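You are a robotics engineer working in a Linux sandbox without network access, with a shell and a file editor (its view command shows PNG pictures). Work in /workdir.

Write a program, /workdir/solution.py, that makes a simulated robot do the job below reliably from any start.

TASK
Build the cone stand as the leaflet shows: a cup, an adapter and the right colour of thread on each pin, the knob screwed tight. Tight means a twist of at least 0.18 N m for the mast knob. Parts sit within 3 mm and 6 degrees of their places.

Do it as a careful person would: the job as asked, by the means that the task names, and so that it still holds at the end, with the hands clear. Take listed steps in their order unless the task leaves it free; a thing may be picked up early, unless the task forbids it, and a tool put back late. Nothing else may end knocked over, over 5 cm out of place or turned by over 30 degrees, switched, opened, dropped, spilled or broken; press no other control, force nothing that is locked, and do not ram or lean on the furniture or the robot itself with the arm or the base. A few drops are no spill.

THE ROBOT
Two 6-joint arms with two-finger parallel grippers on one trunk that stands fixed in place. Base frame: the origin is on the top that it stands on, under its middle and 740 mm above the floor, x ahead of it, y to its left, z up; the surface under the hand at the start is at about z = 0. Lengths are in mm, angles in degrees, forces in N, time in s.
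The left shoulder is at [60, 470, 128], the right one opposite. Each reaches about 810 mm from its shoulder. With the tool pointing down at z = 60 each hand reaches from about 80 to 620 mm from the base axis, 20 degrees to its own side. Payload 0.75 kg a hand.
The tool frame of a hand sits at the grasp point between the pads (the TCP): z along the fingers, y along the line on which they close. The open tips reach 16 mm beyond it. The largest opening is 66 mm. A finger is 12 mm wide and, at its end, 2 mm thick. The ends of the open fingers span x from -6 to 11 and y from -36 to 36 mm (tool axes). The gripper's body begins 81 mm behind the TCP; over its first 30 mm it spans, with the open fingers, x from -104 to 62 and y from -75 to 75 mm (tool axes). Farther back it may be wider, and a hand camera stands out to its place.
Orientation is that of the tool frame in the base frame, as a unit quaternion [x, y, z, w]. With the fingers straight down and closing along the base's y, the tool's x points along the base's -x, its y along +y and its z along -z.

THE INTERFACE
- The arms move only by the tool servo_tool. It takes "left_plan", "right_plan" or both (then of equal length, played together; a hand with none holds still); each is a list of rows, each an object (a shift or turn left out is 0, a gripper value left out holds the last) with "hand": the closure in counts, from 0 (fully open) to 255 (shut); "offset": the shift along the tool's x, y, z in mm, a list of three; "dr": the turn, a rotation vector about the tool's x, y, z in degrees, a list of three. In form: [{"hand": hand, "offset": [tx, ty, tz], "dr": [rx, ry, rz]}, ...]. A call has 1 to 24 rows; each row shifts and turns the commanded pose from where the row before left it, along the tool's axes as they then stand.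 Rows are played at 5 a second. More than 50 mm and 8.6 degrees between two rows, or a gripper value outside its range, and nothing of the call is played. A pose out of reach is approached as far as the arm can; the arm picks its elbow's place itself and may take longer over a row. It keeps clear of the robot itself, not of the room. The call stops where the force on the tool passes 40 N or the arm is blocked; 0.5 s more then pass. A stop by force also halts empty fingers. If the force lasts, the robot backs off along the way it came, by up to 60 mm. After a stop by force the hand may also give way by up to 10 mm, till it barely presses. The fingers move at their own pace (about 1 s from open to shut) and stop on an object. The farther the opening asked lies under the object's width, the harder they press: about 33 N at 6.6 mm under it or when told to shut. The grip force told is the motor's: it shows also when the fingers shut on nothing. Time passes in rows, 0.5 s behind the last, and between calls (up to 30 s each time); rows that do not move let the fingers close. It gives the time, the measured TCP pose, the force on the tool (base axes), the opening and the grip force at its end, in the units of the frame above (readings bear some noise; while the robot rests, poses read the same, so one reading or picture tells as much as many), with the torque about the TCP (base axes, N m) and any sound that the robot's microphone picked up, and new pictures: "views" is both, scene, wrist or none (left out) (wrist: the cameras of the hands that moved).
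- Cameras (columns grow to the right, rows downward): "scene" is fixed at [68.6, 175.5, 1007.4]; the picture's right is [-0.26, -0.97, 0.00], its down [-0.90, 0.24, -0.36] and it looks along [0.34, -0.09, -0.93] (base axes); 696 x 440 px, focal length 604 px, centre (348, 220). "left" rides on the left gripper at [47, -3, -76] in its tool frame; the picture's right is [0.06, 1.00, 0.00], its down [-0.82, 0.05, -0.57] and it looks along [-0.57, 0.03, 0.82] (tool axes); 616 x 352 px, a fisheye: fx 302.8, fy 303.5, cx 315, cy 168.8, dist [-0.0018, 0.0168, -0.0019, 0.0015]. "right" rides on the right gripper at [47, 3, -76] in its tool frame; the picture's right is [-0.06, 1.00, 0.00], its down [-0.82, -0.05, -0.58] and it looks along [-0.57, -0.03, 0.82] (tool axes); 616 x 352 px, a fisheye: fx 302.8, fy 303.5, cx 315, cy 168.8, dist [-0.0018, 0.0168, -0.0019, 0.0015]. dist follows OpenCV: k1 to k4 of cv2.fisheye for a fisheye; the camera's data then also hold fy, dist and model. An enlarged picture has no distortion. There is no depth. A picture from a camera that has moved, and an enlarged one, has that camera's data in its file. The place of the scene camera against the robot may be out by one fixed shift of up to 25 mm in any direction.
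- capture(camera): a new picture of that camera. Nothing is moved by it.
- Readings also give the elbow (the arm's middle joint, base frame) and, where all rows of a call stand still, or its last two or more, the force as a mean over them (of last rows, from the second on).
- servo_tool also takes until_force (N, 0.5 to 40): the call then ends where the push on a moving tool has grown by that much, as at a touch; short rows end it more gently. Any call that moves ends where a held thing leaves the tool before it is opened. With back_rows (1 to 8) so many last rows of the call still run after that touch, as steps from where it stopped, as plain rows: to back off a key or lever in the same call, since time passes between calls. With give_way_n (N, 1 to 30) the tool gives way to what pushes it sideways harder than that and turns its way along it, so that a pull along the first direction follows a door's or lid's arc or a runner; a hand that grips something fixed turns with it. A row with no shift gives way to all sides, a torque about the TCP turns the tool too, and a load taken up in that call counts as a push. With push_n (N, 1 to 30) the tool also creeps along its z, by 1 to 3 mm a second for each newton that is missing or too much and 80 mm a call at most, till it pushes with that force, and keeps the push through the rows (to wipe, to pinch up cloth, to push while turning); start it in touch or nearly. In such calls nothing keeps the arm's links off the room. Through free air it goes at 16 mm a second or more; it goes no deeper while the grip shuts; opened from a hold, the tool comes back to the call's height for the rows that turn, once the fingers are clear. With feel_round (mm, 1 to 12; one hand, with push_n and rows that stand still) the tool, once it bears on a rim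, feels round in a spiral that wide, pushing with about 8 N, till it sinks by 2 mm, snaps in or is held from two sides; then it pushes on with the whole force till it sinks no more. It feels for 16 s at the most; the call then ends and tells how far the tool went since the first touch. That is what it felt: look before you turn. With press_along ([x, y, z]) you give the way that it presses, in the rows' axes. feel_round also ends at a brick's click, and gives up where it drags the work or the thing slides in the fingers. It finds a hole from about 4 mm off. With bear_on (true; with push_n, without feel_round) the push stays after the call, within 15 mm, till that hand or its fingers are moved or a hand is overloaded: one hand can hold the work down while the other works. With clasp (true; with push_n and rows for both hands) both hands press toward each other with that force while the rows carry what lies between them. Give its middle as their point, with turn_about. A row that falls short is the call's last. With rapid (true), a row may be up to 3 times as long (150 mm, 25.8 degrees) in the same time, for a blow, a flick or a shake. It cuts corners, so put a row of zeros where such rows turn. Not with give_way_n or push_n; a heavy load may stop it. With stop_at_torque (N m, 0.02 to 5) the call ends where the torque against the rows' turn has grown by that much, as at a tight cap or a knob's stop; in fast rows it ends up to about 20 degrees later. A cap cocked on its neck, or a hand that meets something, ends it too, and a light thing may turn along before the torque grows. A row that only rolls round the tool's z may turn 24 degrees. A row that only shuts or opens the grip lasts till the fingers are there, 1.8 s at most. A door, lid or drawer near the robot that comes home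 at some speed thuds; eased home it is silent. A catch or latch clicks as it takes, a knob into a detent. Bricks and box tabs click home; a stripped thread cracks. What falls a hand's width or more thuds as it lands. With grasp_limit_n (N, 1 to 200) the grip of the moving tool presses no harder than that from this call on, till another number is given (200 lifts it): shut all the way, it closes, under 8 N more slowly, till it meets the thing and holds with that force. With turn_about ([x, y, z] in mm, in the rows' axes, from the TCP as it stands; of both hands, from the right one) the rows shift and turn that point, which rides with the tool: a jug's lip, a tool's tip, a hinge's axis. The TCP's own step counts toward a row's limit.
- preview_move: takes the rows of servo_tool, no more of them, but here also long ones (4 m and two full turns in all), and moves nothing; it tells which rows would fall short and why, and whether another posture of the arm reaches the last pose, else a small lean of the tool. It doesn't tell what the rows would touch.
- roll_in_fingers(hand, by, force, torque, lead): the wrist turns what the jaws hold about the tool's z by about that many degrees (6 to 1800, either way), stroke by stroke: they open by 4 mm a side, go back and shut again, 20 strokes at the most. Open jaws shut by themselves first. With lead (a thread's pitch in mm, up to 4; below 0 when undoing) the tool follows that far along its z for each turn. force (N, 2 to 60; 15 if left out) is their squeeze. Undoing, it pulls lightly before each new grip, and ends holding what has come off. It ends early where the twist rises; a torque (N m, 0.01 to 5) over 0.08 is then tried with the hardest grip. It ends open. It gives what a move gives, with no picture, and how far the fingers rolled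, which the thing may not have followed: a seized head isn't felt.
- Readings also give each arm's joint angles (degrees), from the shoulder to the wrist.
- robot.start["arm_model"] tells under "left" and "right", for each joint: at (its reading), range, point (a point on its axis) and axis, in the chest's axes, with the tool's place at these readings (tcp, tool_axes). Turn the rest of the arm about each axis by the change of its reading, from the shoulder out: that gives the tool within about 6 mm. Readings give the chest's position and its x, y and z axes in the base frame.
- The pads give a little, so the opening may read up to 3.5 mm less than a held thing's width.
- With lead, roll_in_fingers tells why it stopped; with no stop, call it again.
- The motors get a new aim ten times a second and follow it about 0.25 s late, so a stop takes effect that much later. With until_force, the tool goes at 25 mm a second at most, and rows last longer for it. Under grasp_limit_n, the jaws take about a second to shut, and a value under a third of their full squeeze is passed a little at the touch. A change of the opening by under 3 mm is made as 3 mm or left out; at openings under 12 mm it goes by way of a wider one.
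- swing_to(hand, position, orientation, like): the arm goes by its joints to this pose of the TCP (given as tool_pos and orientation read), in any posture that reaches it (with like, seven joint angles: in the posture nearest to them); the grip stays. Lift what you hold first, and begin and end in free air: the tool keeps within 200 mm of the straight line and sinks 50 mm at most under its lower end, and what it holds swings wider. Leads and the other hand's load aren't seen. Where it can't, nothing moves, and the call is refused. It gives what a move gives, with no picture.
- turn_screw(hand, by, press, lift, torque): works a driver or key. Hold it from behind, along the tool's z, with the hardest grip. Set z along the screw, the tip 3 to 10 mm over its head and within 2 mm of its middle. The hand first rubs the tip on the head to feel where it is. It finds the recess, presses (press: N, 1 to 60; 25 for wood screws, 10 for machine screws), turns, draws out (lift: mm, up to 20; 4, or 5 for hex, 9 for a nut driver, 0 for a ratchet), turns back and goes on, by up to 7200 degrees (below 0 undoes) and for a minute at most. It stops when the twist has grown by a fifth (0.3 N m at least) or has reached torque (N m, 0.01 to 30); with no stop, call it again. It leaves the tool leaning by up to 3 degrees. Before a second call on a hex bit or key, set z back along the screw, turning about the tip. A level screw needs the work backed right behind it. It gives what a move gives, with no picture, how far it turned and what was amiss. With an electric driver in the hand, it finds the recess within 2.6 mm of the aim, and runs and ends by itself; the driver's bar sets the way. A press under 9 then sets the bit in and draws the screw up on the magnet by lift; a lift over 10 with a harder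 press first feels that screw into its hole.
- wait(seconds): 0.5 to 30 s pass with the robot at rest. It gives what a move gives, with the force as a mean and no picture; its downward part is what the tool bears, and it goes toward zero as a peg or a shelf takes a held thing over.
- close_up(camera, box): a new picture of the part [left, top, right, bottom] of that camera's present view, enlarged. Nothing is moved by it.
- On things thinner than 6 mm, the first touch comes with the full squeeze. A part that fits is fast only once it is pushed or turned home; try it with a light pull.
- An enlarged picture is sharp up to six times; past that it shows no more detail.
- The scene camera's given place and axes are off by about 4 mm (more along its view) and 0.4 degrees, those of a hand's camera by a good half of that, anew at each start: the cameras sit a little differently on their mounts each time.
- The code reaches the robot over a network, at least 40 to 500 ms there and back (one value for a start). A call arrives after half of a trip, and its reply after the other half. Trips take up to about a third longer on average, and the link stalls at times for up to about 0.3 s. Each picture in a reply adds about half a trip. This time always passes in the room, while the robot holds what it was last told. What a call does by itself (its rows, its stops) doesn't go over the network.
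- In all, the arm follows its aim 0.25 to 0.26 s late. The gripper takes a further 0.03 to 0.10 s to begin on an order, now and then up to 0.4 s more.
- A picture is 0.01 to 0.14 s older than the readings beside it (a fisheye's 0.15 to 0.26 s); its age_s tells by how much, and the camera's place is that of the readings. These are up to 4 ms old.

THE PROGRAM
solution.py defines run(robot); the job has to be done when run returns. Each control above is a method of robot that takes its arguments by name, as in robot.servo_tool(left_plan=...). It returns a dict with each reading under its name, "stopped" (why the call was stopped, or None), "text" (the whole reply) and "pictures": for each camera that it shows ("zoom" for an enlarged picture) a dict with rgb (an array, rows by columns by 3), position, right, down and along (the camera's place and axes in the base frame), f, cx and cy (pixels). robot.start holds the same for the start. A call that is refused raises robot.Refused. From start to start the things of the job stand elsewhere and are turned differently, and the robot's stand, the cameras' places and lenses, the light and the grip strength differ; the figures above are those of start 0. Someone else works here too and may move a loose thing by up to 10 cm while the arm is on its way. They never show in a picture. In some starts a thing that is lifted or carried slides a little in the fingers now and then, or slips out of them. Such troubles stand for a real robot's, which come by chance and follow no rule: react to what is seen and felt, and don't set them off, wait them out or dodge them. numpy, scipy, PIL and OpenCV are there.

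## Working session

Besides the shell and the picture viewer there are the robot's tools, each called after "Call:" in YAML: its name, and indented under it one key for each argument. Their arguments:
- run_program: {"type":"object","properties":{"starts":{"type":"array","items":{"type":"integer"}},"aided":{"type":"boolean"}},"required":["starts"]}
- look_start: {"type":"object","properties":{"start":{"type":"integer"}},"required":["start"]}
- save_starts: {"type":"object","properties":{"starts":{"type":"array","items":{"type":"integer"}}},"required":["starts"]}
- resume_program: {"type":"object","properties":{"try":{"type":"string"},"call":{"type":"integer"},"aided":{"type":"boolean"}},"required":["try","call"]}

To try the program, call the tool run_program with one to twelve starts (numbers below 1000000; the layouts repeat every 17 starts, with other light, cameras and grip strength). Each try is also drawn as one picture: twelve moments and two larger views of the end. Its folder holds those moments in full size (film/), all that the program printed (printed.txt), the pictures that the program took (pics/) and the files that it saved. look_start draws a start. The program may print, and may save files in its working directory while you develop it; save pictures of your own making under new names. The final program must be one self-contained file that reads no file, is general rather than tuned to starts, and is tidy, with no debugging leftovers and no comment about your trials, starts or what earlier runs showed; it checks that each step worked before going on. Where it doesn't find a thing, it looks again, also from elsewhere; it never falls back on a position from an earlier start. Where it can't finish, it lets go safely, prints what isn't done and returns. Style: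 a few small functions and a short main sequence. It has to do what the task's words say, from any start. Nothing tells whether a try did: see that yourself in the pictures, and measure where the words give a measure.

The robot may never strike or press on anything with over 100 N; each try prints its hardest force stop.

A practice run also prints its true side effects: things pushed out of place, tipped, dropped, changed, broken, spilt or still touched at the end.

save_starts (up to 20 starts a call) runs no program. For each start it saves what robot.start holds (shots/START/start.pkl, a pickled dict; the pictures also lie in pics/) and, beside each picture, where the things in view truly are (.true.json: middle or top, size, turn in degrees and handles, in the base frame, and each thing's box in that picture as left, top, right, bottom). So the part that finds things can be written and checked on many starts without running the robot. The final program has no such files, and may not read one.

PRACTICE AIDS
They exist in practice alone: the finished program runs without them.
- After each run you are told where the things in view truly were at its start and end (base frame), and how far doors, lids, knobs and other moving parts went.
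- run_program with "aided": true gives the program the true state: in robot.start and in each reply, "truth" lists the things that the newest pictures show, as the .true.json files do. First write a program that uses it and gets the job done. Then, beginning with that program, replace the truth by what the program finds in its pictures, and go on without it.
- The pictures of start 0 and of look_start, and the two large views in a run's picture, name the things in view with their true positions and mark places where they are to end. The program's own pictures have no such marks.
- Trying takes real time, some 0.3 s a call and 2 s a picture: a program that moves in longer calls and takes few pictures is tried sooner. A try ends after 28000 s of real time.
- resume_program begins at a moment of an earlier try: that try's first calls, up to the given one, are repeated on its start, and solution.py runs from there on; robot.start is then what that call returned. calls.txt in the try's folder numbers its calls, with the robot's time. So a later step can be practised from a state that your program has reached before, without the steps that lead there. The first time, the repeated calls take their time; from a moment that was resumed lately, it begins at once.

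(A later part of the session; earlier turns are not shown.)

```bash
cd /workdir; cat src/a_geom.py src/b_arm.py
```

```text
"""Builds the cone stand: cups, adapters, thread cones, mast, guide bar and knob, in the leaflet's order.

Lengths are in mm, poses are 4x4 matrices in the base frame, angles are in degrees unless they are joint angles.
"""
import colorsys
import contextlib
import functools
import itertools

import cv2
import numpy as np
from scipy.spatial import ConvexHull
from scipy.spatial.transform import Rotation

X, Y, Z = np.eye(3)
inv = np.linalg.inv
norm = np.linalg.norm


class Trouble(Exception):
    """A step did not work out."""


# ---------------------------------------------------------------- poses

def pose(at=(0, 0, 0), axes=np.eye(3)):
    result = np.eye(4)
    result[:3, :3], result[:3, 3] = axes, at
    return result


def shift(*offset):
    return pose(np.ravel(offset))


def turn(axis, degrees):
    return pose(axes=cv2.Rodrigues(np.asarray(axis, float) * np.radians(degrees))[0])


def apply(frame, points):
    return np.asarray(points, float) @ frame[:3, :3].T + frame[:3, 3]


def nudged(frame, step):
    """The frame shifted by step[:3] and turned about its own origin by the rotation vector step[3:]."""
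    return pose(frame[:3, 3] + step[:3], turn(step[3:], 1)[:3, :3] @ frame[:3, :3])


def gap(start, end):
    """The step that nudges start to end."""
    rotation = Rotation.from_matrix(end[:3, :3] @ start[:3, :3].T)
    return np.r_[end[:3, 3] - start[:3, 3], rotation.as_rotvec(degrees=True)]


def unit(vectors):
    return vectors / (norm(vectors, axis=-1, keepdims=True) + 1e-12)


def heading(vector):
    return np.degrees(np.arctan2(vector[1], vector[0]))


def level(frame, height):
    """The frame set upright at a height."""
    return shift(*frame[:2, 3], height) @ turn(Z, heading(frame[:, 0]))


def angle_about(axis, start, end):
    return np.arctan2(np.linalg.det([axis, start, end]), start @ end - (start @ axis) * (end @ axis))


def hand_down(yaw, tilt=0.0):
    """Fingers down and the camera looking toward yaw; tilt swings the fingers that way too."""
    return turn(Z, yaw) @ turn(Y, 180 - tilt)


# ---------------------------------------------------------------- arms

WRIST_LEVER, ROLL_LIMIT = 195, 162


class Chain:
    """Kinematics of one arm, in the terms of its own readings."""
    JOINTS = [0, 1, 3, 4, 5, 6]

    def __init__(self, start, side):
        model = start['arm_model'][side]
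        chest = pose(start['chest position'], np.transpose(start['chest axes']))
        self.at = np.radians(model['at'])[self.JOINTS]
        self.low, self.high = np.radians(model['range'])[self.JOINTS].T
        self.points = apply(chest, model['point'])[self.JOINTS]
        self.axes = unit(np.array(model['axis'])[self.JOINTS] @ chest[:3, :3].T)
        self.tool = chest @ pose(model['tcp'], Rotation.from_matrix(np.transpose(model['tool_axes'])).as_matrix())

    def forward(self, q):
        """The tool's pose, and the joints' places and axes."""
        frame, points, axes = np.eye(4), [], []
        for point, axis, angle in zip(self.points, self.axes, q - self.at):
            points.append(apply(frame, point))
            axes.append(frame[:3, :3] @ axis)
            rotation = cv2.Rodrigues(axis * angle)[0]
            frame = frame @ pose(point - rotation @ point, rotation)
        return frame @ self.tool, np.array(points), np.array(axes)

    def inverse(self, goal):
        """Joint angles with the elbow up and the wrist bent down; out of reach, the elbow is straight."""
        a, shoulder = self.axes, self.points[1]
        upper, fore = self.points[2] - shoulder, self.points[4] - self.points[2]
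        motion = goal @ inv(self.tool)
        wrist = apply(motion, self.points[4]) - shoulder
        cosine = np.clip((wrist @ wrist - upper @ upper - fore @ fore) / (2 * norm(upper) * norm(fore)), -1, 1)
        d, bend = np.zeros(6), angle_about(a[2], upper, fore)
        spin = lambda j: cv2.Rodrigues(a[j] * d[j])[0]
        d[0] = angle_about(a[0], upper + fore, wrist)
        d[2] = np.sign(bend) * np.arccos(cosine) - bend
        d[1] = angle_about(a[1], upper + spin(2) @ fore, spin(0).T @ wrist)
        rest = (spin(0) @ spin(1) @ spin(2)).T @ motion[:3, :3]
        bend = angle_about(a[4], a[3], a[5])
        d[4] = np.sign(bend) * np.arccos(np.clip(a[3] @ rest @ a[5], -1, 1)) - bend
        d[3] = angle_about(a[3], spin(4) @ a[5], rest @ a[5])
        d[5] = angle_about(a[5], a[4], (spin(3) @ spin(4)).T @ rest @ a[4])
        return (self.at + d + np.pi) % (2 * np.pi) - np.pi

    def load(self, q):
        """The weight's torque on each joint, roughly, in N m."""
        tool, points, axes = self.forward(q)
        knots = np.array([points[1], points[2], points[4], tool[:3, 3]])
        weights = np.array([[1, 1, 1], [1, 1, 1], [0, 1, 1], [0, 0, 1], [0, 0, 1], [0, 0, 0]]) * [0.0128, 0.0128, 0.0088]
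        levers = weights @ (knots[1:] + knots[:-1]) / 2 - weights.sum(1)[:, None] * points
        return (np.cross(Z, levers) * axes).sum(1)


class Arm:
    """Moves one arm to true poses, allowing for its calibration, its sag and its joints' friction."""

    def __init__(self, robot, side, reply):
        self.robot, self.side, self.chain = robot, side, Chain(robot.start, side)
        self.errors = np.zeros(18)  # the stand's place, the joints' zeros, the camera's place
        self.reply = reply  # the robot's last reply, shared by the arms
        self.nominal_mount = inv(self.read_pose()) @ camera_pose(robot.start['pictures'][side])
        self.aim = None  # the commanded joint angles, while they are known
        self.load = self.held = self.origin = None  # the thing in the fingers, its pose in the tool frame, and where it lay
        # Each joint rests behind its aim by: a constant + a share of its load + friction against its last motion.
        self.lag = np.array([[0, 0, .27], [0, -.125, .62], [0, -.135, .55], [0, -.3, .2], [0, -.3, .2], [0, 0, .35]])
        self.lag_cov = np.array([np.diag([.01, share ** 2, .01]) for share in (0, .03, .03, .3, .3, 0)])

    def read_pose(self):
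        reply, side = self.reply, self.side
        return pose(reply[side + '_tool_pos'], Rotation.from_quat(reply[side + '_orientation']).as_matrix())

    @property
    def q(self):
        return self.chain.inverse(self.read_pose())

    @property
    def width(self):
        return self.reply[self.side + '_grip_width']

    @property
    def twist(self):
        """The torque against a clockwise roll."""
        return -self.read_pose()[:3, 2] @ self.reply[self.side + '_ft_torque']

    @property
    def stand(self):
        foot = shift(self.chain.points[1])
        return nudged(foot, self.errors[:6]) @ inv(foot)

    @property
    def mount(self):
        return nudged(self.nominal_mount, self.errors[12:])

    def tool(self, q=None):
        """Where the tool truly is at these readings."""
        return self.stand @ self.chain.forward((self.q if q is None else q) + np.radians(self.errors[6:12]))[0]

    def body(self):
        """The hand and its load, as things."""
        tool = self.tool()
        load = [Thing(self.load.shape, tool @ self.held)] if self.load else []
        return [Thing(PALM, tool), Thing(fingers(round(self.width)), tool)] + load

    def joints(self, goal):
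        """The readings at which the tool truly is at the goal."""
        return self.chain.inverse(inv(self.stand) @ goal) - np.radians(self.errors[6:12])

    def reaches(self, goal):
        q, low = self.joints(goal), np.maximum(self.chain.low + 0.06, np.radians([-180, -180, 19, -180, 12, -180]))
        return (q > low).all() and (q < self.chain.high - 0.06).all()

    def leaning(self, goal, pivot=(0, 0, 0)):
        """The goal, leant toward the shoulder about a point of the tool frame if need be: a stretched arm is unsteady."""
        centre = shift(apply(goal, pivot))
        across = unit(np.cross(centre[:3, 3] - self.chain.points[1], Z))
        goals = (centre @ turn(across, lean) @ inv(centre) @ goal for lean in np.arange(0, 14, 0.5))
        return next((leant for leant in goals if self.joints(leant)[2] > np.radians(32)), goal)

    def call(self, control, **arguments):
        reply = getattr(self.robot, control)(**arguments)
        self.reply.clear()
        self.reply.update(reply)
        if self.reply['stopped'] or control != 'servo_tool' and control != 'wait':
            self.aim = None
        return self.reply

    def servo(self, rows, **options):
        return self.call('servo_tool', **{self.side + '_plan': rows}, **options)

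    def aim_for(self, q, ways=np.zeros(6)):
        """The joint angles to command for the arm to get to q, with its joints moving these ways."""
        return q + np.radians((self.lag * np.c_[np.ones(6), self.chain.load(q), ways]).sum(1))

    def take_aim(self):
        """Commands the pose that holds the arm where it is. The command is lost at a stop, and wanders as rows add up."""
        aim = self.aim_for(self.q)
        goal = self.chain.forward(aim)[0]
        try:
            self.call('swing_to', hand=self.side, position=goal[:3, 3].tolist(), like=self.reply[self.side + '_joint angles'],
                      orientation=Rotation.from_matrix(goal[:3, :3]).as_quat().tolist())
        except self.robot.Refused:
            note('REFUSED', side=self.side)
            aim = aim if self.aim is None else self.aim
        self.aim = aim

    def play(self, aims):
        """Sends the aims as rows."""
        poses, self.aim = [self.chain.forward(aim)[0] for aim in (self.aim, *aims)], aims[-1]
        steps = [gap(np.eye(4), inv(start) @ end) for start, end in zip(poses, poses[1:])]
        for first in range(0, len(steps), 24):
            if self.servo([dict(offset=step[:3].tolist(), dr=step[3:].tolist()) for step in steps[first:first + 24]])['stopped']:
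                raise Trouble('a move was stopped: ' + self.reply['stopped'])

    def follow(self, path, free=True, joints=True):
        """Runs the joints along a path, one point a row, then eases off the friction so that the arm stays put."""
        if self.aim is None:
            self.take_aim()
        start, ways, aims = self.q, np.zeros(6), []
        last = start.copy()
        for q in path:
            moving = abs(q - last) > np.radians(0.03)
            ways[moving], last[moving] = np.sign(q - last)[moving], q[moving]
            aims.append(self.aim_for(q, ways))
        self.play(np.where(joints, aims + aims[-1:] * 2 + [self.aim_for(path[-1])], self.aim))
        if free:
            self.learn_lag(path[-1], ways, abs(self.q - start) > np.radians(0.5))

    def learn_lag(self, wanted, ways, moved):
        missing = np.degrees(wanted - self.q)
        for j, terms in enumerate(np.c_[np.ones(6), self.chain.load(wanted), ways]):
            if moved[j] and abs(missing[j]) < 1:
                cov = self.lag_cov[j] + np.diag([4e-4, 0, 1e-4])
                gain = cov @ terms / (terms @ cov @ terms + 0.02)
                self.lag[j] += gain * missing[j]
                self.lag_cov[j] = cov - np.outer(gain, terms @ cov)

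    def route(self, *stations):
        """Rows of joint positions along straight lines in the joints."""
        path = []
        for start, end in zip(stations, stations[1:]):
            fine = [self.chain.forward(q)[0] for q in np.linspace(start, end, 9)]
            rows = 8 * max(max(norm(step[:3]) / 36, norm(step[3:]) / 6.5) for step in map(gap, fine, fine[1:]))
            path += [start + (end - start) * share for share in ramp(rows)]
        return path

    def slide(self, *goals, pace=20, free=True):
        """Goes through the goals along straight lines, by at most pace mm a row."""
        path = []
        for start, goal in zip((self.tool(), *goals), goals):
            if not self.reaches(goal):
                raise Trouble('a pose is out of reach')
            step = gap(start, goal)
            path += [self.joints(nudged(start, step * share)) for share in ramp(max(norm(step[:3]) / pace, norm(step[3:]) / 4))]
        self.follow(path, free)

    def settle(self, goal, within=0.5):
        """Goes to the goal again and again, till the tool rests that near to it sideways."""
        for _ in range(8):
            miss = gap(self.tool(), goal)
            if norm(miss[:2]) < within and abs(miss[2]) < 2 and norm(miss[3:]) < 0.5:
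                break
            self.slide(goal, pace=10)

    def steps_to(self, point, target):
        """The turns of the shoulder and of the wrist that bring a point of the tool frame to the target."""
        (_, points, axes), here, steps = self.chain.forward(self.q), apply(self.tool(), point), np.zeros(6)
        steps[[1, 3, 4]] = np.linalg.solve(np.cross(axes, here - points)[[1, 3, 4]].T, target - here)
        return steps

    def trim(self, point, target, within):
        """Bends the wrist, which moves finest, till the shoulder alone will bring the point that near to the target."""
        extra = np.zeros(6)
        for _ in range(12):
            steps = self.steps_to(point, target) * (0, 0, 0, 1, 1, 0)
            if norm(steps) * WRIST_LEVER < within:
                break
            steps *= abs(steps) * WRIST_LEVER > within * 0.6
            extra *= extra * steps > 0
            self.follow([self.q + steps + extra], joints=steps != 0)
            extra += 0.7 * self.steps_to(point, target) * (self.steps_to(point, target) * steps > 0)

    def dip(self, point, target):
        """Lowers the point to the target's height by the shoulder alone, so that no other joint's friction sways it."""
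        start, steps = self.q, self.steps_to(point, target) * (0, 1, 0, 0, 0, 0)
        self.follow([start + steps * share for share in ramp(np.degrees(steps[1]) / 0.25)], free=False, joints=steps != 0)

    def roll(self, angle, pace, sink=0.0, **options):
        """Rolls the wrist toward a joint angle for one call, by at most pace a row; tells whether it was stopped."""
        if self.aim is None:
            self.take_aim()
        way = np.clip(np.degrees(self.aim[5]) - angle, -24 * pace, 24 * pace)
        rows = int(abs(way) / pace - 1e-6) + 1
        self.aim = self.chain.inverse(self.chain.forward(self.aim)[0] @ turn(Z, way) @ shift(Z * sink))
        return self.servo([dict(dr=[0, 0, way / rows], offset=[0, 0, sink / rows])] * rows, **options)['stopped']

    def rise(self, height):
        """Goes straight up, as far as it reaches."""
        goals = [shift(Z * up) @ self.tool() for up in np.arange(height, 0, -5)]
        for goal in [goal for goal in goals if self.reaches(goal)][:1]:
            self.slide(goal, pace=12, free=False)

    def open(self, width):
        self.servo([dict(hand=int(255 * max(0, 1 - width / 66))), {}])

    def shut(self, force):
        self.servo([dict(hand=255), {}, {}], grasp_limit_n=force)


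def ramp(rows):
    """Shares of a move, at most 1/rows apart, that start and end gently."""
    steps = np.r_[0.5, np.ones(max(0, int(np.ceil(rows - 1.3)))), 0.55, 0.25] if rows > 0.4 else np.ones(1)
    return np.cumsum(steps) / steps.sum()


def camera_pose(picture):
    axes = np.transpose([picture['right'], picture['down'], picture['along']])
    return pose(picture['position'], Rotation.from_matrix(axes).as_matrix())
```

```bash
cd /workdir; cat src/c_shapes.py src/d_parts.py
```

```text
# ---------------------------------------------------------------- shapes

def block(xs, ys, zs):
    return np.array(list(itertools.product(xs, ys, zs)), float)


def lathe(*profile, x=0.0, sides=36):
    """The corners of a round piece, from pairs of radius and height."""
    angles = np.arange(sides) * 2 * np.pi / sides
    ring = np.c_[np.cos(angles), np.sin(angles)] * 2 / (1 + np.cos(np.pi / sides))
    return np.vstack([np.c_[ring * radius + (x, 0), np.full(sides, height)] for radius, height in profile])


def disc(radius, height, **options):
    return lathe((radius, height - 0.02), (radius, height), **options)


def patch(xs, ys, height):
    return block(xs, ys, (height - 0.02, height))


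def edges(corners, tint, spacing, above=-1.0):
    """Rows along the edges of a convex piece: point, direction, both faces' normals and the tint it stands out in."""
    hull, rows = ConvexHull(corners), []
    for face, neighbours in enumerate(hull.neighbors):
        for k, other in enumerate(neighbours):
            first, second = hull.equations[[face, other], :3]
            a, b = corners[np.delete(hull.simplices[face], k)]
            if other > face and first @ second < 0.9999 and norm(b - a) > 0.3 and min(a[2], b[2]) > above:
                count = int(np.ceil(norm(b - a) / spacing))
                rows += [[a + (b - a) * (i + 0.5) / count, unit(b - a), first, second, tint] for i in range(count)]
    return np.array(rows)


def skin(corners, spacing):
    """The corners of a convex piece, and points spread over its faces."""
    points = [corners]
    for triangle in corners[ConvexHull(corners).simplices]:
        n = int(np.ceil(norm(triangle - np.roll(triangle, 1, 0), axis=1).max() / spacing))
        points.append(np.array([(i, j, n - i - j) for i in range(n + 1) for j in range(n + 1 - i)]) @ triangle / n)
    points = np.vstack(points)
    return points[np.unique(np.round(points / spacing), axis=0, return_index=True)[1]]


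class Shape:
    """Convex solids, which block the way and the sight, and outlines, which show in pictures."""

    def __init__(self, solids, outlines=()):
        self.planes = [np.unique(ConvexHull(corners).equations.round(5), axis=0) for corners in solids]
        self.skin = np.vstack([skin(corners, max(7, np.ptp(corners, axis=0).max() / 30)) for corners in solids])
        self.bounds = self.skin.min(0), self.skin.max(0)
        self.middle, self.radius = np.mean(self.bounds, 0), norm(np.ptp(self.skin, axis=0)) / 2
        self.edges = np.vstack([edges(*outline) for outline in outlines]) if outlines else None


class Thing:
    """A shape at a place."""

    def __init__(self, shape, place):
        self.shape, self.pose = shape, place

    @property
    def middle(self):
        return apply(self.pose, self.shape.middle)

    def distance(self, points, most=25.0):
        """About how far the nearest of the points is from the thing."""
        local = apply(inv(self.pose), points)
        low, high = self.shape.bounds
        local = local[((local > low - most) & (local < high + most)).all(1)]
        return min((local @ planes[:, :3].T + planes[:, 3]).max(1).min(initial=most) for planes in self.shape.planes)

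    def hides(self, points, eye, margin):
        """Which of the points the thing, grown by the margin, hides from the eye."""
        points, eye = apply(inv(self.pose), points), apply(inv(self.pose), eye)
        near = norm(np.cross(unit(points - eye), self.shape.middle - eye), axis=1) < self.shape.radius + 3
        hidden = np.zeros(len(points), bool)
        for planes in self.shape.planes if near.any() else ():
            height = points[near] @ planes[:, :3].T + planes[:, 3] - margin
            sinking = (points[near] - eye) @ planes[:, :3].T + 1e-9
            enters = np.where(sinking > 0, height / sinking, 0).max(1, initial=0)
            leaves = np.where(sinking < 0, height / sinking, 1).min(1, initial=1)
            hidden[near] |= (enters < leaves) & (leaves < 1)
        return hidden


@functools.cache
def fingers(width):
    """The fingers in the tool frame, at a whole number of millimetres of opening."""
    finger = np.vstack([block((-6, 6), (0, 2), [16]), block((-28, 28), (1.5, 25), (-48, -58)), block((-24, 24), (2, 27), [-82])])
    return Shape([(finger + Y * width / 2) * (1, side, 1) for side in (-1, 1)])


PALM = Shape([block((-26, 26), (-77, 77), (-81, -113)), block((30, 64), (-14, 14), (-79, -113)),
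              np.vstack([block([-106], (-28, 28), (-83, -118)), block([-25], (-28, 28), (-102, -152))]),
              block((-42, 42), (-44, 44), (-113, -230))])

# ---------------------------------------------------------------- the kit

# Tints: mixes of red, green and blue in which a piece is brighter than what lies round it. ANY is brighter or darker.
LIGHT, ANY, YELLOW, TEAL, ORANGE = np.array([[.33, .34, .33], [0, 0, 0], [.7, .3, -1], [-1, .6, .4], [.8, -.6, -.2]])
PINS = (-114, -52, 52, 114)  # pins 1 to 4 along the base's x; its numbered strip lies toward -y
MAT_TOP, PLATE_TOP, SOCKET_TOP, PIN_TOP, CUP_FLOOR, SHOULDER, STUD_TOP, BAR_TOP = 8, 13, 43, 68, 3, 170, 188, 9
UPRIGHT, ON_ITS_SIDE = np.eye(4), turn(Y, 90)


class Kind(Shape):
    """A part of the kit, with how it shows from above, how it can rest and how it is held."""
    width, play, hues, twins = 0, 0.7, None, range(0, 360, 15)  # twins: the turns about its own z that leave it the same

    def __init__(self, name, solids, outlines, tint, footprint, rests=(UPRIGHT,), yaws=(0,), **holding):
        super().__init__(solids, outlines)
        self.name, self.tint, self.footprint, self.lying = name, np.array(tint), footprint, rests[-1]
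        self.rests = [turn(Z, yaw) @ rest for rest in rests for yaw in (yaws if rest is not UPRIGHT or not self.round else [0])]
        self.__dict__.update(holding)

    @property
    def round(self):
        return self.footprint[0] == self.footprint[1]

    def resting(self, turned, place):
        """Its pose when it is turned like this and rests on the point."""
        middle = apply(turned, self.middle)
        return shift(place - np.r_[middle[:2], apply(turned, self.skin)[:, 2].min()]) @ turned

    def grasp(self, hold, tilt, short):
        """The tool's pose on it, with the point that is held lying depth + short beyond the TCP."""
        return shift(hold) @ hand_down(0, tilt) @ shift(-Z * (self.depth + short))

    def tumbles(self, yaw):
        """Turns that cover all the ways in which it can lie after a fall; a long thing points about toward yaw."""
        if self.round:
            return [turn(Z, k * 137.5) @ turn(Y, np.degrees(np.arccos(z))) for k, z in enumerate(np.linspace(1, -1, 36))]
        return [turn(Z, yaw) @ turn(Y, pitch) @ turn(X, roll) @ rest
                for rest in self.rests for pitch in range(-48, 49, 12) for roll in (-30, 0, 30)]


def base_kind():
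    ball = lathe(*[(np.cos(a), np.sin(a)) for a in np.radians(np.arange(-80, 81, 20))], sides=12) * 4.4
    plate = (block((-145.6, 145.6), (-35.6, 35.6), (4.4, 8.6))[:, None] + ball).reshape(-1, 3)
    solids = [block((-147.5, 147.5), (-37.5, 37.5), (0, 12.6)), block((-12.5, 12.5), (-12.5, 12.5), (12, 42.6))]
    outlines = [(plate, -LIGHT, 7, 6), (patch((-140.1, 140.1), (-38, -28.9), PLATE_TOP), (.7, .3, 0), 4.5),
                (patch((-6.45, 6.45), (-6.45, 6.45), 42.7), -LIGHT, 2)]
    pins = [lathe((3, 12), (3, PIN_TOP), x=x, sides=8) for x in PINS]
    return Kind('base', solids + pins, outlines, -LIGHT, (300, 80), yaws=(0, 180))


def mat_kind():
    border = patch((-312, 312), (-152.1, 152.1), 7.8)
    return Kind('mat', [block((-318, 318), (-158, 158), (0, MAT_TOP))], [(border, -YELLOW, 10)], (-.7, 0, 1), (630, 310))


def cup_kind():
    outlines = [(disc(25.5, 11.2, sides=48), LIGHT, 9), (disc(23.2, 11.2, sides=24), -LIGHT, 9), (disc(25.4, 0.1, sides=36), ANY, 9),
                (disc(3.4, 3.2, sides=16), -LIGHT, 9)]
    wall = [apply(turn(Z, yaw), block((23, 25), (-7, 7), (0, 11))) for yaw in range(0, 360, 36)]
    return Kind('cup', wall + [lathe((25, 0), (25, CUP_FLOOR), sides=12)], outlines, LIGHT, (51, 51), lying=ON_ITS_SIDE,
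                holds=[6 * Z], depth=12, width=51, force=10, tilts=(0, 10, 18))


def adapter_kind():
    body = lathe((10.95, 0.3), (10.95, 12), (7.8, 35.7))
    return Kind('adapter', [body], [(body, ORANGE, 2.5), (disc(3.4, 36.2, sides=16), (-.8, -.2, 0), 9)], ORANGE, (22, 22),
                (UPRIGHT, turn(Y, 97)), range(0, 360, 45), holds=[10 * Z], depth=9, width=22, force=15, tilts=(0, 10, 20), hues=(12, 35))


def cone_kind(colour, tint, hues):
    thread = lathe((20, 7), (16.05, 59.3), (10.5, 63))
    solids = [thread, lathe((20.5, 0), (20.5, 4)), lathe((9.5, 60), (9.5, 67.4), sides=12)]
    return Kind(colour + ' cone', solids, [(thread, tint, 3.5), (disc(7.2, 67.6, sides=16), -LIGHT, 9)], tint, (40, 40),
                (UPRIGHT, turn(Y, 95)), range(0, 360, 45), holds=[40 * Z], depth=10, width=35, force=15, tilts=(0, 10, 20, 30), hues=hues)


def mast_kind():
    shaft = np.vstack([block((-x, x), (-y, y), (0.1, 169.75)) for x, y in ((6, 5.45), (5.45, 6))])
    pieces = [shaft, block((-3.75, 3.75), (-3.75, 3.75), (169.75, 176.75)),
              lathe((2.9, 176.75), (2.9, 186.4), (2.05, STUD_TOP), sides=16)]
    outlines = [(piece, ANY, spacing) for piece, spacing in zip(pieces, (3.5, 1.5, 1.5))]
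    return Kind('mast', pieces, outlines, (-.5, 0, 1.5), (176, 12), (ON_ITS_SIDE,), (0, 180),
                holds=[52 * Z, 75 * Z, 98 * Z], depth=8, width=12, force=30, play=0.3, tilts=(60,), twins=range(0, 360, 90))


def bar_kind():
    plank = np.vstack([block((-124.5, 124.5), (-10.9, 10.9), (0, 8.8)), block((-129, 129), (-7.5, 7.5), (0, 8.8))])
    outlines = [(plank, TEAL, 6), (patch((-4.55, 4.55), (-4.55, 4.55), 8.8), -LIGHT, 1.5)]
    return Kind('bar', [plank], outlines + [(disc(4.5, BAR_TOP, x=x, sides=16), -TEAL, 9) for x in PINS], TEAL, (258, 22),
                holds=[(x, 0, 4.5) for x in (0, 30, -30)], depth=8, width=22, force=30, play=0.35, tilts=(0, 10, 20),
                twins=(0, 180), hues=(155, 203))


def knob_kind():
    pieces = [lathe((13.05, 5), (13.05, 15), (12.2, 16), sides=48), lathe((7.8, 0), (7.8, 5), sides=24)]
    return Kind('knob', pieces, [(piece, -LIGHT, 2.5) for piece in pieces], -LIGHT, (26, 26),
                (UPRIGHT, ON_ITS_SIDE), range(0, 360, 45), holds=[10 * Z], depth=10, width=26, force=20, play=0.3, tilts=(0, 10, 20))


BASE, MAT, CUP, ADAPTER, MAST, BAR, KNOB = (
    make() for make in (base_kind, mat_kind, cup_kind, adapter_kind, mast_kind, bar_kind, knob_kind))
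CONES = [cone_kind('red', (.9, -.9, 0), (-30, 15)), cone_kind('yellow', (.3, .6, -.9), (35, 70)),
         cone_kind('green', (-.7, 1, -.3), (75, 155)), cone_kind('blue', (-.7, -.2, .9), (203, 260))]
# What to keep clear of: the leaflet and the bins, in the mat's frame, and the camera's post, in the base frame.
FURNITURE = Shape([np.vstack([block((-213, 213), (170, 330), [0]), block((-213, 213), (262, 285), [290])]),
                   block((-520, -334), (-210, 165), (0, 75))])
# The wooden rests under the mast and the bar, in their frames.
RESTS = {MAST: Shape([block((6, 16), (-20, 20), (z - 6, z + 6)) for z in (24, 159)]),
         BAR: Shape([block((x - 6, x + 6), (-20, 20), (-10, 0)) for x in (-72, 72)])}
SOCKET = Shape([block((-12.5, 12.5), (-12.5, 12.5), (12, 42.6))], [(patch((-6.45, 6.45), (-6.45, 6.45), 42.7), -LIGHT, 1.5)])
POST = Shape([lathe((60, 0), (45, 60), sides=8), lathe((35, 0), (35, 700), sides=8)])
```

```bash
cd /workdir; cat src/e_vision.py src/f_cell.py
```

```text
# ---------------------------------------------------------------- seeing

class View:
    """An undistorted picture from a hand's camera, taking in so many millimetres round a point."""

    def __init__(self, arm, point, radius):
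        fisheye = arm.robot.start['pictures'][arm.side]
        rows, columns = fisheye['rgb'].shape[:2]
        ray = apply(inv(arm.tool() @ arm.mount), point)
        wanted = unit(ray[:2]) * fisheye['f'] * np.arctan2(norm(ray[:2]), ray[2]) + (fisheye['cx'], fisheye['cy'])
        spot = np.clip(wanted, (150, 41), (columns - 150, rows - 41))
        half = np.clip(fisheye['f'] * np.arctan2(radius, norm(ray)) + abs(wanted - spot).max(), 55, 235)
        spot[0] = np.clip(spot[0], half + 1, columns - half - 1)
        box = np.r_[spot - (half, 40), spot + (half, 40)].astype(int).tolist()
        self.read(arm, arm.robot.close_up(camera=arm.side, box=box)['pictures']['zoom'])
        self.n = getattr(DEV.get('rec'), 'n', 0)

    def read(self, arm, picture):
        self.arm, self.rgb, self.f, self.centre = arm, picture['rgb'], picture['f'], np.array([picture['cx'], picture['cy']])
        self.fix = np.eye(4)  # corrects the camera's pose, where a thing in the picture tells it better
        self.q, self.hand = arm.chain.inverse(camera_pose(picture) @ inv(arm.nominal_mount)), fingers(round(arm.width))

    @property
    def tool(self):
        return self.fix @ self.arm.tool(self.q)

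    @property
    def camera(self):
        return self.tool @ self.arm.mount

    def pixels(self, rays):
        return rays[..., :2] / np.maximum(rays[..., 2:], 1e-3) * self.f + self.centre

    def shows(self, points, things=()):
        """Which points lie in the picture, in front of the fingers and the things."""
        camera = self.camera
        pixels = self.pixels(apply(inv(camera), points))
        shown = ((pixels > 3) & (pixels < np.array(self.rgb.shape[1::-1]) - 4)).all(1)
        for thing, margin in [(Thing(self.hand, self.tool), 1)] + [(thing, -0.3) for thing in things]:
            shown[shown] = ~thing.hides(points[shown], camera[:3, 3], margin)
        return shown

    def colours(self, pixels):
        return cv2.remap(self.rgb, pixels.astype(np.float32), None, cv2.INTER_LINEAR, borderMode=cv2.BORDER_REPLICATE).astype(float)


class Trace:
    """The edges in a view that lie within reach (pixels) of a thing's outline."""

    def __init__(self, view, thing, things, reach):
        self.view, self.thing = view, thing
        frame, rows = self.frame(), thing.shape.edges
        facing = np.einsum('ni,nki->nk', inv(frame)[:3, 3] - rows[:, 0], rows[:, 2:4]) > 0
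        rows = rows[facing[:, 0] != facing[:, 1]]
        rows = rows[view.shows(apply(thing.pose, rows[:, 0]), {thing, *things})]
        self.expected, self.points, self.normals, self.levels = len(rows), rows[:0, 0], np.zeros((0, 2)), np.zeros(0)
        if not len(rows):
            return
        rays = apply(frame, rows[:, 0])
        across = np.cross(rows[:, 1] @ frame[:3, :3].T, rays)
        across *= np.sign((across * ((rows[:, 2] + rows[:, 3]) @ frame[:3, :3].T)).sum(1))[:, None]
        pixels, normals = view.pixels(rays), unit(across[:, :2])
        steps = np.arange(-reach - 2, reach + 2.1, 0.5)
        line = pixels[:, None] + steps[:, None] * normals[:, None]
        profile = np.mean([view.colours(line + normals[:, None, ::-1] * (side, -side)) for side in (-2, -1, 0, 1, 2)], 0)
        fall = (profile[:, :-6] + profile[:, 1:-5] + profile[:, 2:-4] - profile[:, 4:-2] - profile[:, 5:-1] - profile[:, 6:]) / 3
        fall = np.where(rows[:, 4].any(1)[:, None], (fall * rows[:, None, 4]).sum(-1), norm(fall, axis=2) / 3 ** 0.5)
        before, peak, after, steps = fall[:, :-2], fall[:, 1:-1], fall[:, 2:], steps[4:-4]
        merit = np.where((peak >= before) & (peak > after), peak, 0) * np.exp(-(steps / reach) ** 2)
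        best = np.arange(len(rows)), merit.argmax(1)
        offsets = steps[best[1]] + 0.25 * (before - after)[best] / np.minimum((before - 2 * peak + after)[best], -1e-6)
        found = (merit[best] > 0) & (peak[best] > 4.5)
        self.points, self.normals = rows[found, 0], normals[found]
        self.levels = ((pixels * normals).sum(1) + offsets)[found]

    def frame(self):
        return inv(self.view.camera) @ self.thing.pose

    def misses(self):
        """How far each edge found lies off the outline, in pixels."""
        return (self.view.pixels(apply(self.frame(), self.points)) * self.normals).sum(1) - self.levels


def solve(sights, things, assign, spread, reaches, state=None):
    """Fits the unknowns that assign() sets, spread about zero, to the edges of (view, thing) pairs; gives the last traces."""
    state = np.zeros(len(spread)) if state is None else state
    for reach in reaches:
        assign(state)
        traces = [Trace(view, thing, things, reach) for view, thing in sights]
        misses, slopes = np.concatenate([trace.misses() for trace in traces]), []
        for step in np.eye(len(state)) * 0.01:
            assign(state + step)
            slopes.append((np.concatenate([trace.misses() for trace in traces]) - misses) / 0.01)
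        slopes, step = np.transpose(slopes), np.zeros(len(state))
        for width in np.geomspace(reach, reach / 4, 5):
            weights = 1 / (reach ** 2 / 4) / (1 + ((misses + slopes @ step) / width) ** 2) ** 2
            step = -np.linalg.solve((slopes.T * weights) @ slopes + np.diag(spread ** -2.0),
                                    (slopes.T * weights) @ misses + state / spread ** 2)
        state += step
    assign(state)
    return traces


def agreement(traces):
    """The share of the outline in sight that has an edge right on it."""
    hits = sum((abs(trace.misses()) < 0.8 + trace.view.f * 0.25 / norm(trace.frame()[:3, 3])).sum() for trace in traces)
    return hits / (sum(trace.expected for trace in traces) + 8)


def locate(thing, views, things, spread, pivot=None, tries=10):
    """Moves the thing to where the views show it best; spread holds the doubt about its shifts and turns at the pivot."""
    pivot, start, spread = shift(thing.middle) if pivot is None else pivot, thing.pose, np.array(spread, float)
    offsets, fits = np.random.default_rng(0).normal(size=(tries, 6)) * spread, []

    def assign(state):
        thing.pose = pivot @ nudged(np.eye(4), state) @ inv(pivot) @ start
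    for attempt, offset in enumerate(offsets):
        state, reaches = offset * (attempt > 1), (6, 4, 3, 3) if attempt == 1 else (20, 12, 7, 4, 3)
        score = agreement(solve([(view, thing) for view in views], things, assign, spread, reaches, state))
        fits.append((score - 0.01 * norm(state / spread), score, thing.pose))
        if attempt > 0 and max(fit[1] for fit in fits) > 0.8:
            break
    _, score, thing.pose = max(fits, key=lambda fit: fit[0])
    if tries > 1: note_fit(thing, start, views, things, spread, pivot, score, len(fits))
    return score


def coloured(thing, views, things):
    """Whether the views show the colour of the thing's kind inside its outline."""
    kind, colours = thing.shape, []
    points = apply(thing.pose, kind.middle + 0.6 * (kind.skin - kind.middle))
    for view in views:
        shown = view.shows(points, [other for other in things if other is not thing])
        colours += list(view.colours(view.pixels(apply(inv(view.camera), points))[None])[0, shown])
    hue, saturation, _ = colorsys.rgb_to_hsv(*np.median(colours or [[255, 0, 255]], 0))
    return saturation < 0.3 if kind.hues is None else saturation > 0.1 and kind.hues[0] < (360 * hue + 60) % 360 - 60 < kind.hues[1]


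def chart(views, things, tint, height):
    """A grid of places over the table, the tint that the views show there at a height, and where they show it."""
    grid = np.dstack(np.meshgrid(np.arange(80, 700, 3.0), np.arange(-420, 580, 3.0), [height]))
    total, weight = 0, 0
    for view in views:
        rays = apply(inv(view.camera), grid)
        share = view.shows(grid.reshape(-1, 3), things).reshape(grid.shape[:2]) * (300 / norm(rays, axis=2)) ** 4
        total, weight = total + share * (view.colours(view.pixels(rays)) @ tint), weight + share
    seen, tones = weight > 0, total / (weight + 1e-9)
    return grid[..., :2], np.where(seen, tones, np.median(tones[seen])), seen


def blobs(kind, views, things, height):
    """The contrasts, places and yaws of patches with the kind's tint and footprint, the likeliest first."""
    grid, tones, seen = chart(views, things, kind.tint, height)
    half, border = np.array(kind.footprint) / 2, np.clip(min(kind.footprint) / 2, 7, 20)
    yaws, scores = [0] if kind.round else range(0, 180, 3), []
    span = np.arange(-(n := int(norm(half + border) / 3)), n + 1) * 3
    for yaw in yaws:
        local = np.dstack(np.meshgrid(span, span)) @ turn(Z, yaw)[:2, :2]
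        beyond = norm(local, axis=2) - half[0] if kind.round else (abs(local) - half).max(2)
        inside, ring = beyond < 0, (beyond >= 0) & (beyond < border)
        ways = ((0, 1), (0, -1), (1, 0), (-1, 0))[:4 if kind.round else 2]
        sides = [ring & (unit(local) @ way > 0.7 * kind.round) for way in ways]
        scores.append(np.min([cv2.filter2D(tones, -1, inside / inside.sum() - side / side.sum()) for side in sides], 0))
    best, turns = np.max(scores, 0) * seen, np.argmax(scores, 0)
    while best.max() > 4:
        spot = np.unravel_index(best.argmax(), best.shape)
        yield best[spot], grid[spot], yaws[turns[spot]]
        best[norm(grid - grid[spot], axis=2) < max(30, min(kind.footprint) * 0.8)] = 0

# ---------------------------------------------------------------- the table

ARM_DOUBT = np.r_[25, 10, 4, .5, .5, 1, [2.5] * 6, [2.5] * 3, [.3] * 3]
# Looks for each arm's calibration: the point from the base's middle, the hand's yaw and tilt, the camera's distance.
TOURS = dict(left=[(0, 170, -10, -15, 320), (0, 0, 0, -10, 300), (0, 80, -130, -10, 240), (0, 50, 20, 20, 260), (-40, 50, 135, -5, 260),
                   (-80, -90, -120, -5, 290), (0, -60, -90, 0, 210), (50, 190, 60, 0, 270)],
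             right=[(0, -150, 20, 15, 280), (-90, -200, 110, 0, 300), (-70, -280, 160, -10, 280), (40, -260, 50, -5, 330),
                    (-40, -320, -40, 0, 300), (140, -300, 40, 10, 300)])
BACK_OFF, TOUCH = shift(-60 * Z), 1000


class Table:
    """What is known of the things on the table, and the arms' ways among them."""

    def __init__(self, robot):
        reply = dict(robot.start)
        self.left, self.right = Arm(robot, 'left', reply), Arm(robot, 'right', reply)
        self.fixtures, self.loose, self.fitted = [Thing(POST, np.eye(4))], [], []
        self.base = self.mat = None
        self.working, self.astray = self.right, []  # the arm that is over the table, and things that are not where they were

    @property
    def things(self):
        return self.fixtures + self.loose + self.fitted

    def other(self, arm):
        return self.left if arm is self.right else self.right

    def floor(self, place):
        """The point of the base's plate, the mat or the table under a place."""
        over = lambda thing, z: thing.distance(np.r_[place[:2], z][None]) < 0
        return np.r_[place[:2], MAT_TOP if self.mat is None else MAT_TOP * over(self.mat, 4) + PLATE_TOP * over(self.base, 14)]

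    def room(self, place, ignore=None, most=60):
        """How far the nearest thing is from the space just over a place."""
        column = self.floor(place) + np.outer((5, 15, 30), Z)
        others = [thing for thing in self.things if thing not in (ignore, self.mat, self.base)]
        return min(thing.distance(column, most) for thing in others)

    def clearance(self, thing, ignore=None):
        """How far the thing is from the table and from all other things."""
        points = apply(thing.pose, thing.shape.skin)
        return min(points[:, 2].min(), *(other.distance(points) for other in self.things if other is not ignore))

    def crowding(self, tools, width, load=None, ignore=None, room=8, beside=()):
        """Grows as the hand and its load come near to things at these poses; from TOUCH on they touch."""
        small = fingers(round(width)).skin if load is None else np.vstack([fingers(round(width)).skin, load])
        cost, things = 0, [thing for thing in (*self.things, *beside) if thing is not ignore]
        for points, spare, wanted in (small, 0, room), (PALM.skin, 4, 20):
            points = np.vstack([apply(tool, points) for tool in tools])
            gaps = np.array([points[:, 2].min()] + [thing.distance(points) for thing in things]) - spare
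            cost += (10 * np.maximum(0, 1 - gaps / wanted) ** 2 + TOUCH * (gaps < 0.5)).sum()
        return cost

    def travel(self, arm, goal):
        """Swings an arm to the goal over whatever lies between, with the other arm out of the way."""
        if arm is not self.working:
            self.park(self.working)
            self.working = arm
        if not arm.reaches(goal):
            raise Trouble('a pose is out of reach')
        arm.take_aim()
        start, end = arm.q, arm.joints(goal)
        load = apply(arm.held, arm.load.shape.skin) if arm.load else None
        best = np.inf, None
        for lift in (0, 4, 8, 13, 19, 26):
            raised = [q - np.radians([0, lift, 0, 0, 0, 0]) for q in (start, end)]
            path = arm.route(start, *raised, end) if lift else arm.route(start, end)
            tools = [arm.tool(q) for q in path] + [arm.tool((q + after) / 2) for q, after in zip(path, path[1:])]
            cost = self.crowding(tools, arm.width, load, room=20, beside=self.other(arm).body()) + lift / 8
            if cost < best[0]:
                best = cost, path
            if best[0] < (lift + 4) / 8:
                break
        arm.follow(best[1])

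    def park(self, arm):
        side = np.sign(arm.chain.points[1, 1])
        self.travel(arm, shift(240, 420 * side, 250) @ hand_down(-20 * side))

    def look(self, arm, point, yaw, tilt=0, distance=300, radius=None):
        """A view of the point, a wide one unless told otherwise, from as near to that stance as the arm can go."""
        for homeward, swing in itertools.product(range(0, 300, 25), (0, -15, 15)):
            goal = hand_down(yaw + swing, tilt)
            goal[:3, 3] = point - apply(goal, arm.mount[:3, 3] + distance * np.array([-0.4, 0, 0.917]))
            goal[:3, 3] += homeward * unit((arm.chain.points[1] - goal[:3, 3]) * (1, 1, 0))
            if arm.reaches(goal) and self.crowding([goal], 66, room=25, beside=self.other(arm).body()) < 3:
                break
        self.travel(arm, goal)
        if arm.width < 60:
            arm.open(66)
        return View(arm, point, radius or distance)

    def rested(self, kind, views):
        """For each likely spot, the poses in which a thing of the kind could rest there."""
        height = dict(mat=MAT_TOP, base=20, mast=28, bar=26).get(kind.name, MAT_TOP + 2 + kind.middle[2] * 0.7)
        for _, place, yaw in blobs(kind, views, self.fixtures[:2], height):
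            if self.room(place) > min(10, kind.width / 3):
                point = self.floor(place) + Z * dict(mat=-MAT_TOP, mast=10, bar=10).get(kind.name, 0)
                yield [kind.resting(turn(Z, yaw) @ rest, point + slid * turn(Z, yaw)[:3, 0])
                       for rest in kind.rests for slid in ((-10, 0, 10) if kind in RESTS else (0,))]

    def tumbled(self, kind, views, ground):
        """The same for a thing that may have fallen on or against others."""
        spots = [(-merit, height, *place, yaw) for height in ground + np.arange(7, 90, 20)
                 for merit, place, yaw in itertools.islice(blobs(kind, views, self.things, height), 3)]
        for _, height, x, y, yaw in sorted(spots):
            yield [shift(x, y, height) @ turned @ shift(-kind.middle) for turned in kind.tumbles(yaw)]

    def detect(self, kind, views, spots, count=1, spread=(10, 10, 3, 5, 5, 10), needed=0.55):
        """Things of a kind that the views show at the spots, the clearest first."""
        found = []
        for places in itertools.islice(spots(kind, views), count + 4):
            guesses = [Thing(kind, place) for place in places]
            point = guesses[0].middle + 3 * Z
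            near = [view for view in views if view.shows(point[None], self.fixtures[:2])[0]]
            near = sorted(near, key=lambda view: norm(view.camera[:3, 3] - point))[:4]
            if not near:
                continue
            score, best = max(((locate(guess, near, self.things, spread, tries=1), guess) for guess in guesses), key=lambda fit: fit[0])
            if kind.width and 0.3 < score < 0.65:
                score = locate(best, near, self.things, (6, 6, 5, 10, 10, 10))
            note('detect', kind=kind.name, place=point, score=score, middle=best.middle, z=best.pose[:3, 2], clear=self.clearance(best))
            if score > needed and (not kind.width or -4 < self.clearance(best) < 14 and coloured(best, near, self.things)):
                found.append((score, best))
            clear = []
            for score, thing in sorted(found, key=lambda fit: -fit[0]):
                if all(norm(thing.middle - other.middle) > 15 for _, other in clear):
                    clear.append((score, thing))
            found = clear[:count]
            if len(found) == count and found[-1][0] > (0.65 if kind.round else 0.8):
                break
        return [thing for _, thing in found]

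    def adjust(self, views, reaches):
        """Fits the errors of the views' arm to the base's and mat's edges; for the left arm, their places too."""
        arm, marks = views[0].arm, [mark for mark in (self.base, self.mat) if mark]
        starts, doubt = [mark.pose for mark in marks], 1 if arm is self.left else 1e-4

        def assign(state):
            arm.errors = state[:18]
            for mark, start, (x, y, yaw) in zip(marks, starts, state[18:].reshape(-1, 3)):
                mark.pose = nudged(start, np.array([x, y, 0, 0, 0, yaw]))
        spread = np.r_[ARM_DOUBT, np.tile([40, 40, 8], len(marks)) * doubt]
        return agreement(solve(list(itertools.product(views, marks)), self.things, assign, spread, reaches,
                               np.r_[arm.errors, np.zeros(3 * len(marks))]))

    def sight_base(self, arm):
        """Looks for the base; gives a view of it and its pose in that view."""
        side = np.sign(arm.chain.points[1, 1])
        for x, y, yaw in (370, 110, 65), (370, 20, 75), (370, 200, 85), (300, 110, 45), (420, 110, 90):
            view = self.look(arm, np.array([x, y, MAT_TOP]), -yaw * side, 7 - 8 * side, 355 - 25 * side)
            known, self.fixtures = self.fixtures, self.fixtures[:1]
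            bases = self.detect(BASE, [view], self.rested, spread=(30, 30, 20, 5, 5, 10), needed=0.72)
            self.fixtures = known
            for base in bases:
                return view, base.pose
        raise Trouble('the base is not to be seen')

    def follow_base(self):
        """Measures the base anew, and takes along what is fitted on it."""
        before, spread = self.base.pose, (5, 5, .01, .01, .01, 2)
        view = self.look(self.left, before[:3, 3], -65, 0, 350)
        if locate(self.base, [view], self.things, spread) < 0.6:
            self.base.pose = before
            view, seen = self.sight_base(self.left)
            self.base.pose = level(seen, MAT_TOP)
            locate(self.base, [view], self.things, spread)
        for thing in self.fitted:
            thing.pose = self.base.pose @ inv(before) @ thing.pose

    def calibrate(self, arm):
        """Learns where the arm's tool truly is from a tour of looks at the base and the mat; gives the views."""
        arm.errors, foot = np.zeros(18), shift(arm.chain.points[1])
        view, seen = self.sight_base(arm)
        self.base, views = self.base or Thing(BASE, level(seen, MAT_TOP)), [view]
        arm.errors[:6] = gap(foot, self.base.pose @ inv(seen) @ foot)
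        self.adjust(views, (8, 6, 4))
        for x, y, *stance in TOURS[arm.side]:
            views.append(self.look(arm, self.base.pose[:3, 3] + (x, y, 0), *stance))
            score = self.adjust(views, (24, 12, 6, 3))
            if self.mat is None and len(views) > 2:
                self.find_mat(views)
        note('calibrated', side=arm.side, score=score, errors=arm.errors, base=self.base.pose)
        if score < 0.55 or self.mat is None:
            raise Trouble(f'the {arm.side} arm could not be calibrated')
        return views

    def find_mat(self, views):
        for self.mat in self.detect(MAT, views, self.rested, spread=(30, 30, .01, .01, .01, 5)):
            self.mat.pose = shift(*self.mat.pose[:2, 3], 0) @ turn(Z, heading(self.mat.pose[:, 0]) % 180 - 180)
            self.fixtures += [Thing(FURNITURE, self.mat.pose), self.mat, self.base]

    def survey(self):
        """Calibrates both arms and notes where the parts lie."""
        self.fixtures, self.base, self.mat = self.fixtures[:1], None, None
        views = self.calibrate(self.left) + self.calibrate(self.right)
        for kind, count in [(BAR, 1), (MAST, 1), (CUP, 4), *((cone, 1) for cone in CONES), (ADAPTER, 4), (KNOB, 1)] * 2:
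            missing = count - sum(thing.shape is kind for thing in self.loose)
            self.loose += self.detect(kind, views, self.rested, missing) if missing else []
        self.fixtures += [Thing(RESTS[thing.shape], thing.pose) for thing in self.loose if thing.shape in RESTS]
        for th in self.loose: note('found', kind=th.shape.name, middle=th.middle, z=th.pose[:3, 2])

    def nearer_arm(self, point):
        return min(self.left, self.right, key=lambda arm: norm(arm.chain.points[1] - point) - 120 * (arm is self.left))

    def part(self, kind):
        return next((thing for thing in self.fitted if thing.shape is kind), None)

    def confirm(self, thing):
        """Whether a close look shows the thing where it is thought to be."""
        arm, kind = self.nearer_arm(thing.middle), thing.shape
        for yaw in 0, 70:
            view = self.look(arm, thing.middle, heading(thing.middle - arm.chain.points[1]) + yaw, 0, 200 + kind.radius, kind.radius + 20)
            if locate(Thing(kind, thing.pose), [view], self.things, (4, 4, 3, 4, 4, 4)) > 0.6:
                return True
        return False

    def search(self, kind, point):
        """Looks from several sides round a point for one more thing of the kind, and tells whether there is one."""
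        arm, views, refuted = self.nearer_arm(point), [], []
        tumbled = functools.partial(self.tumbled, ground=max(point[2], MAT_TOP))
        for yaw, spots in (-35, None), (45, self.rested), (-100, self.rested), (110, self.rested), (None, tumbled):
            if yaw:
                views.append(self.look(arm, point, heading(point - arm.chain.points[1]) + yaw))
            spread = (12, 12, 12, 20, 20, 20) if spots is tumbled else (10, 10, 3, 5, 5, 10)
            for thing in self.detect(kind, views, spots, spread=spread, needed=0.7 if len(views) < 4 else 0.55) if spots else ():
                if all(norm(thing.middle - spot) > 10 for spot in refuted) and self.confirm(thing):
                    note('refound', kind=kind.name, middle=thing.middle, z=thing.pose[:3, 2])
                    self.loose.insert(0, thing)
                    return True
                refuted.append(thing.middle)
        return False

    def scour(self, kind):
        """Looks on the guide bar and all over the table for one more thing of the kind."""
        if self.part(BAR) and self.search(kind, apply(self.part(BAR).pose, Z * BAR_TOP)):
            return
        for y, x in itertools.product((0, 180, 360, -180, -360), (-150, 0, 130)):
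            point = self.floor(self.base.pose[:3, 3] + (x, y, 0))
            arm = self.nearer_arm(point)
            for thing in self.detect(kind, [self.look(arm, point, heading(point - arm.chain.points[1]))], self.rested, needed=0.45):
                if self.search(kind, self.floor(thing.middle)):
                    return

    def find(self, kind):
        """A loose thing of the kind."""
        if not any(thing.shape is kind for thing in self.loose):
            self.scour(kind)
        for thing in self.loose:
            if thing.shape is kind:
                return thing
        raise Trouble(f'no {kind.name} is to be seen')

    def forget(self, thing):
        for things in self.loose, self.fitted:
            things[:] = [other for other in things if other is not thing]

    def free_places(self, thing, turns):
        """Poses for the thing, so turned, at up to three flat, free spots that both arms reach well."""
        spots = [self.floor(place) for place in itertools.product(range(170, 340, 20), range(-160, 170, 20))]
        ring = lathe((28, 0), sides=8)
        spots = [spot for spot in spots if all(self.floor(spot + step)[2] == spot[2] <= MAT_TOP for step in ring)
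                 and norm(spot - thing.middle) > 40]
        spots.sort(key=lambda spot: max(norm(arm.chain.points[1] - spot) for arm in (self.left, self.right)) - 5 * self.room(spot, thing))
        chosen, places = [], []
        for spot in spots:
            if len(chosen) < 3 and all(norm(spot - other) > 45 for other in chosen):
                poses = [thing.shape.resting(turned, spot) for turned in turns]
                poses = [place for place in poses if self.clearance(Thing(thing.shape, shift(10 * Z) @ place), thing) > 9]
                chosen, places = chosen + [spot] * bool(poses), places + poses
        return places
```

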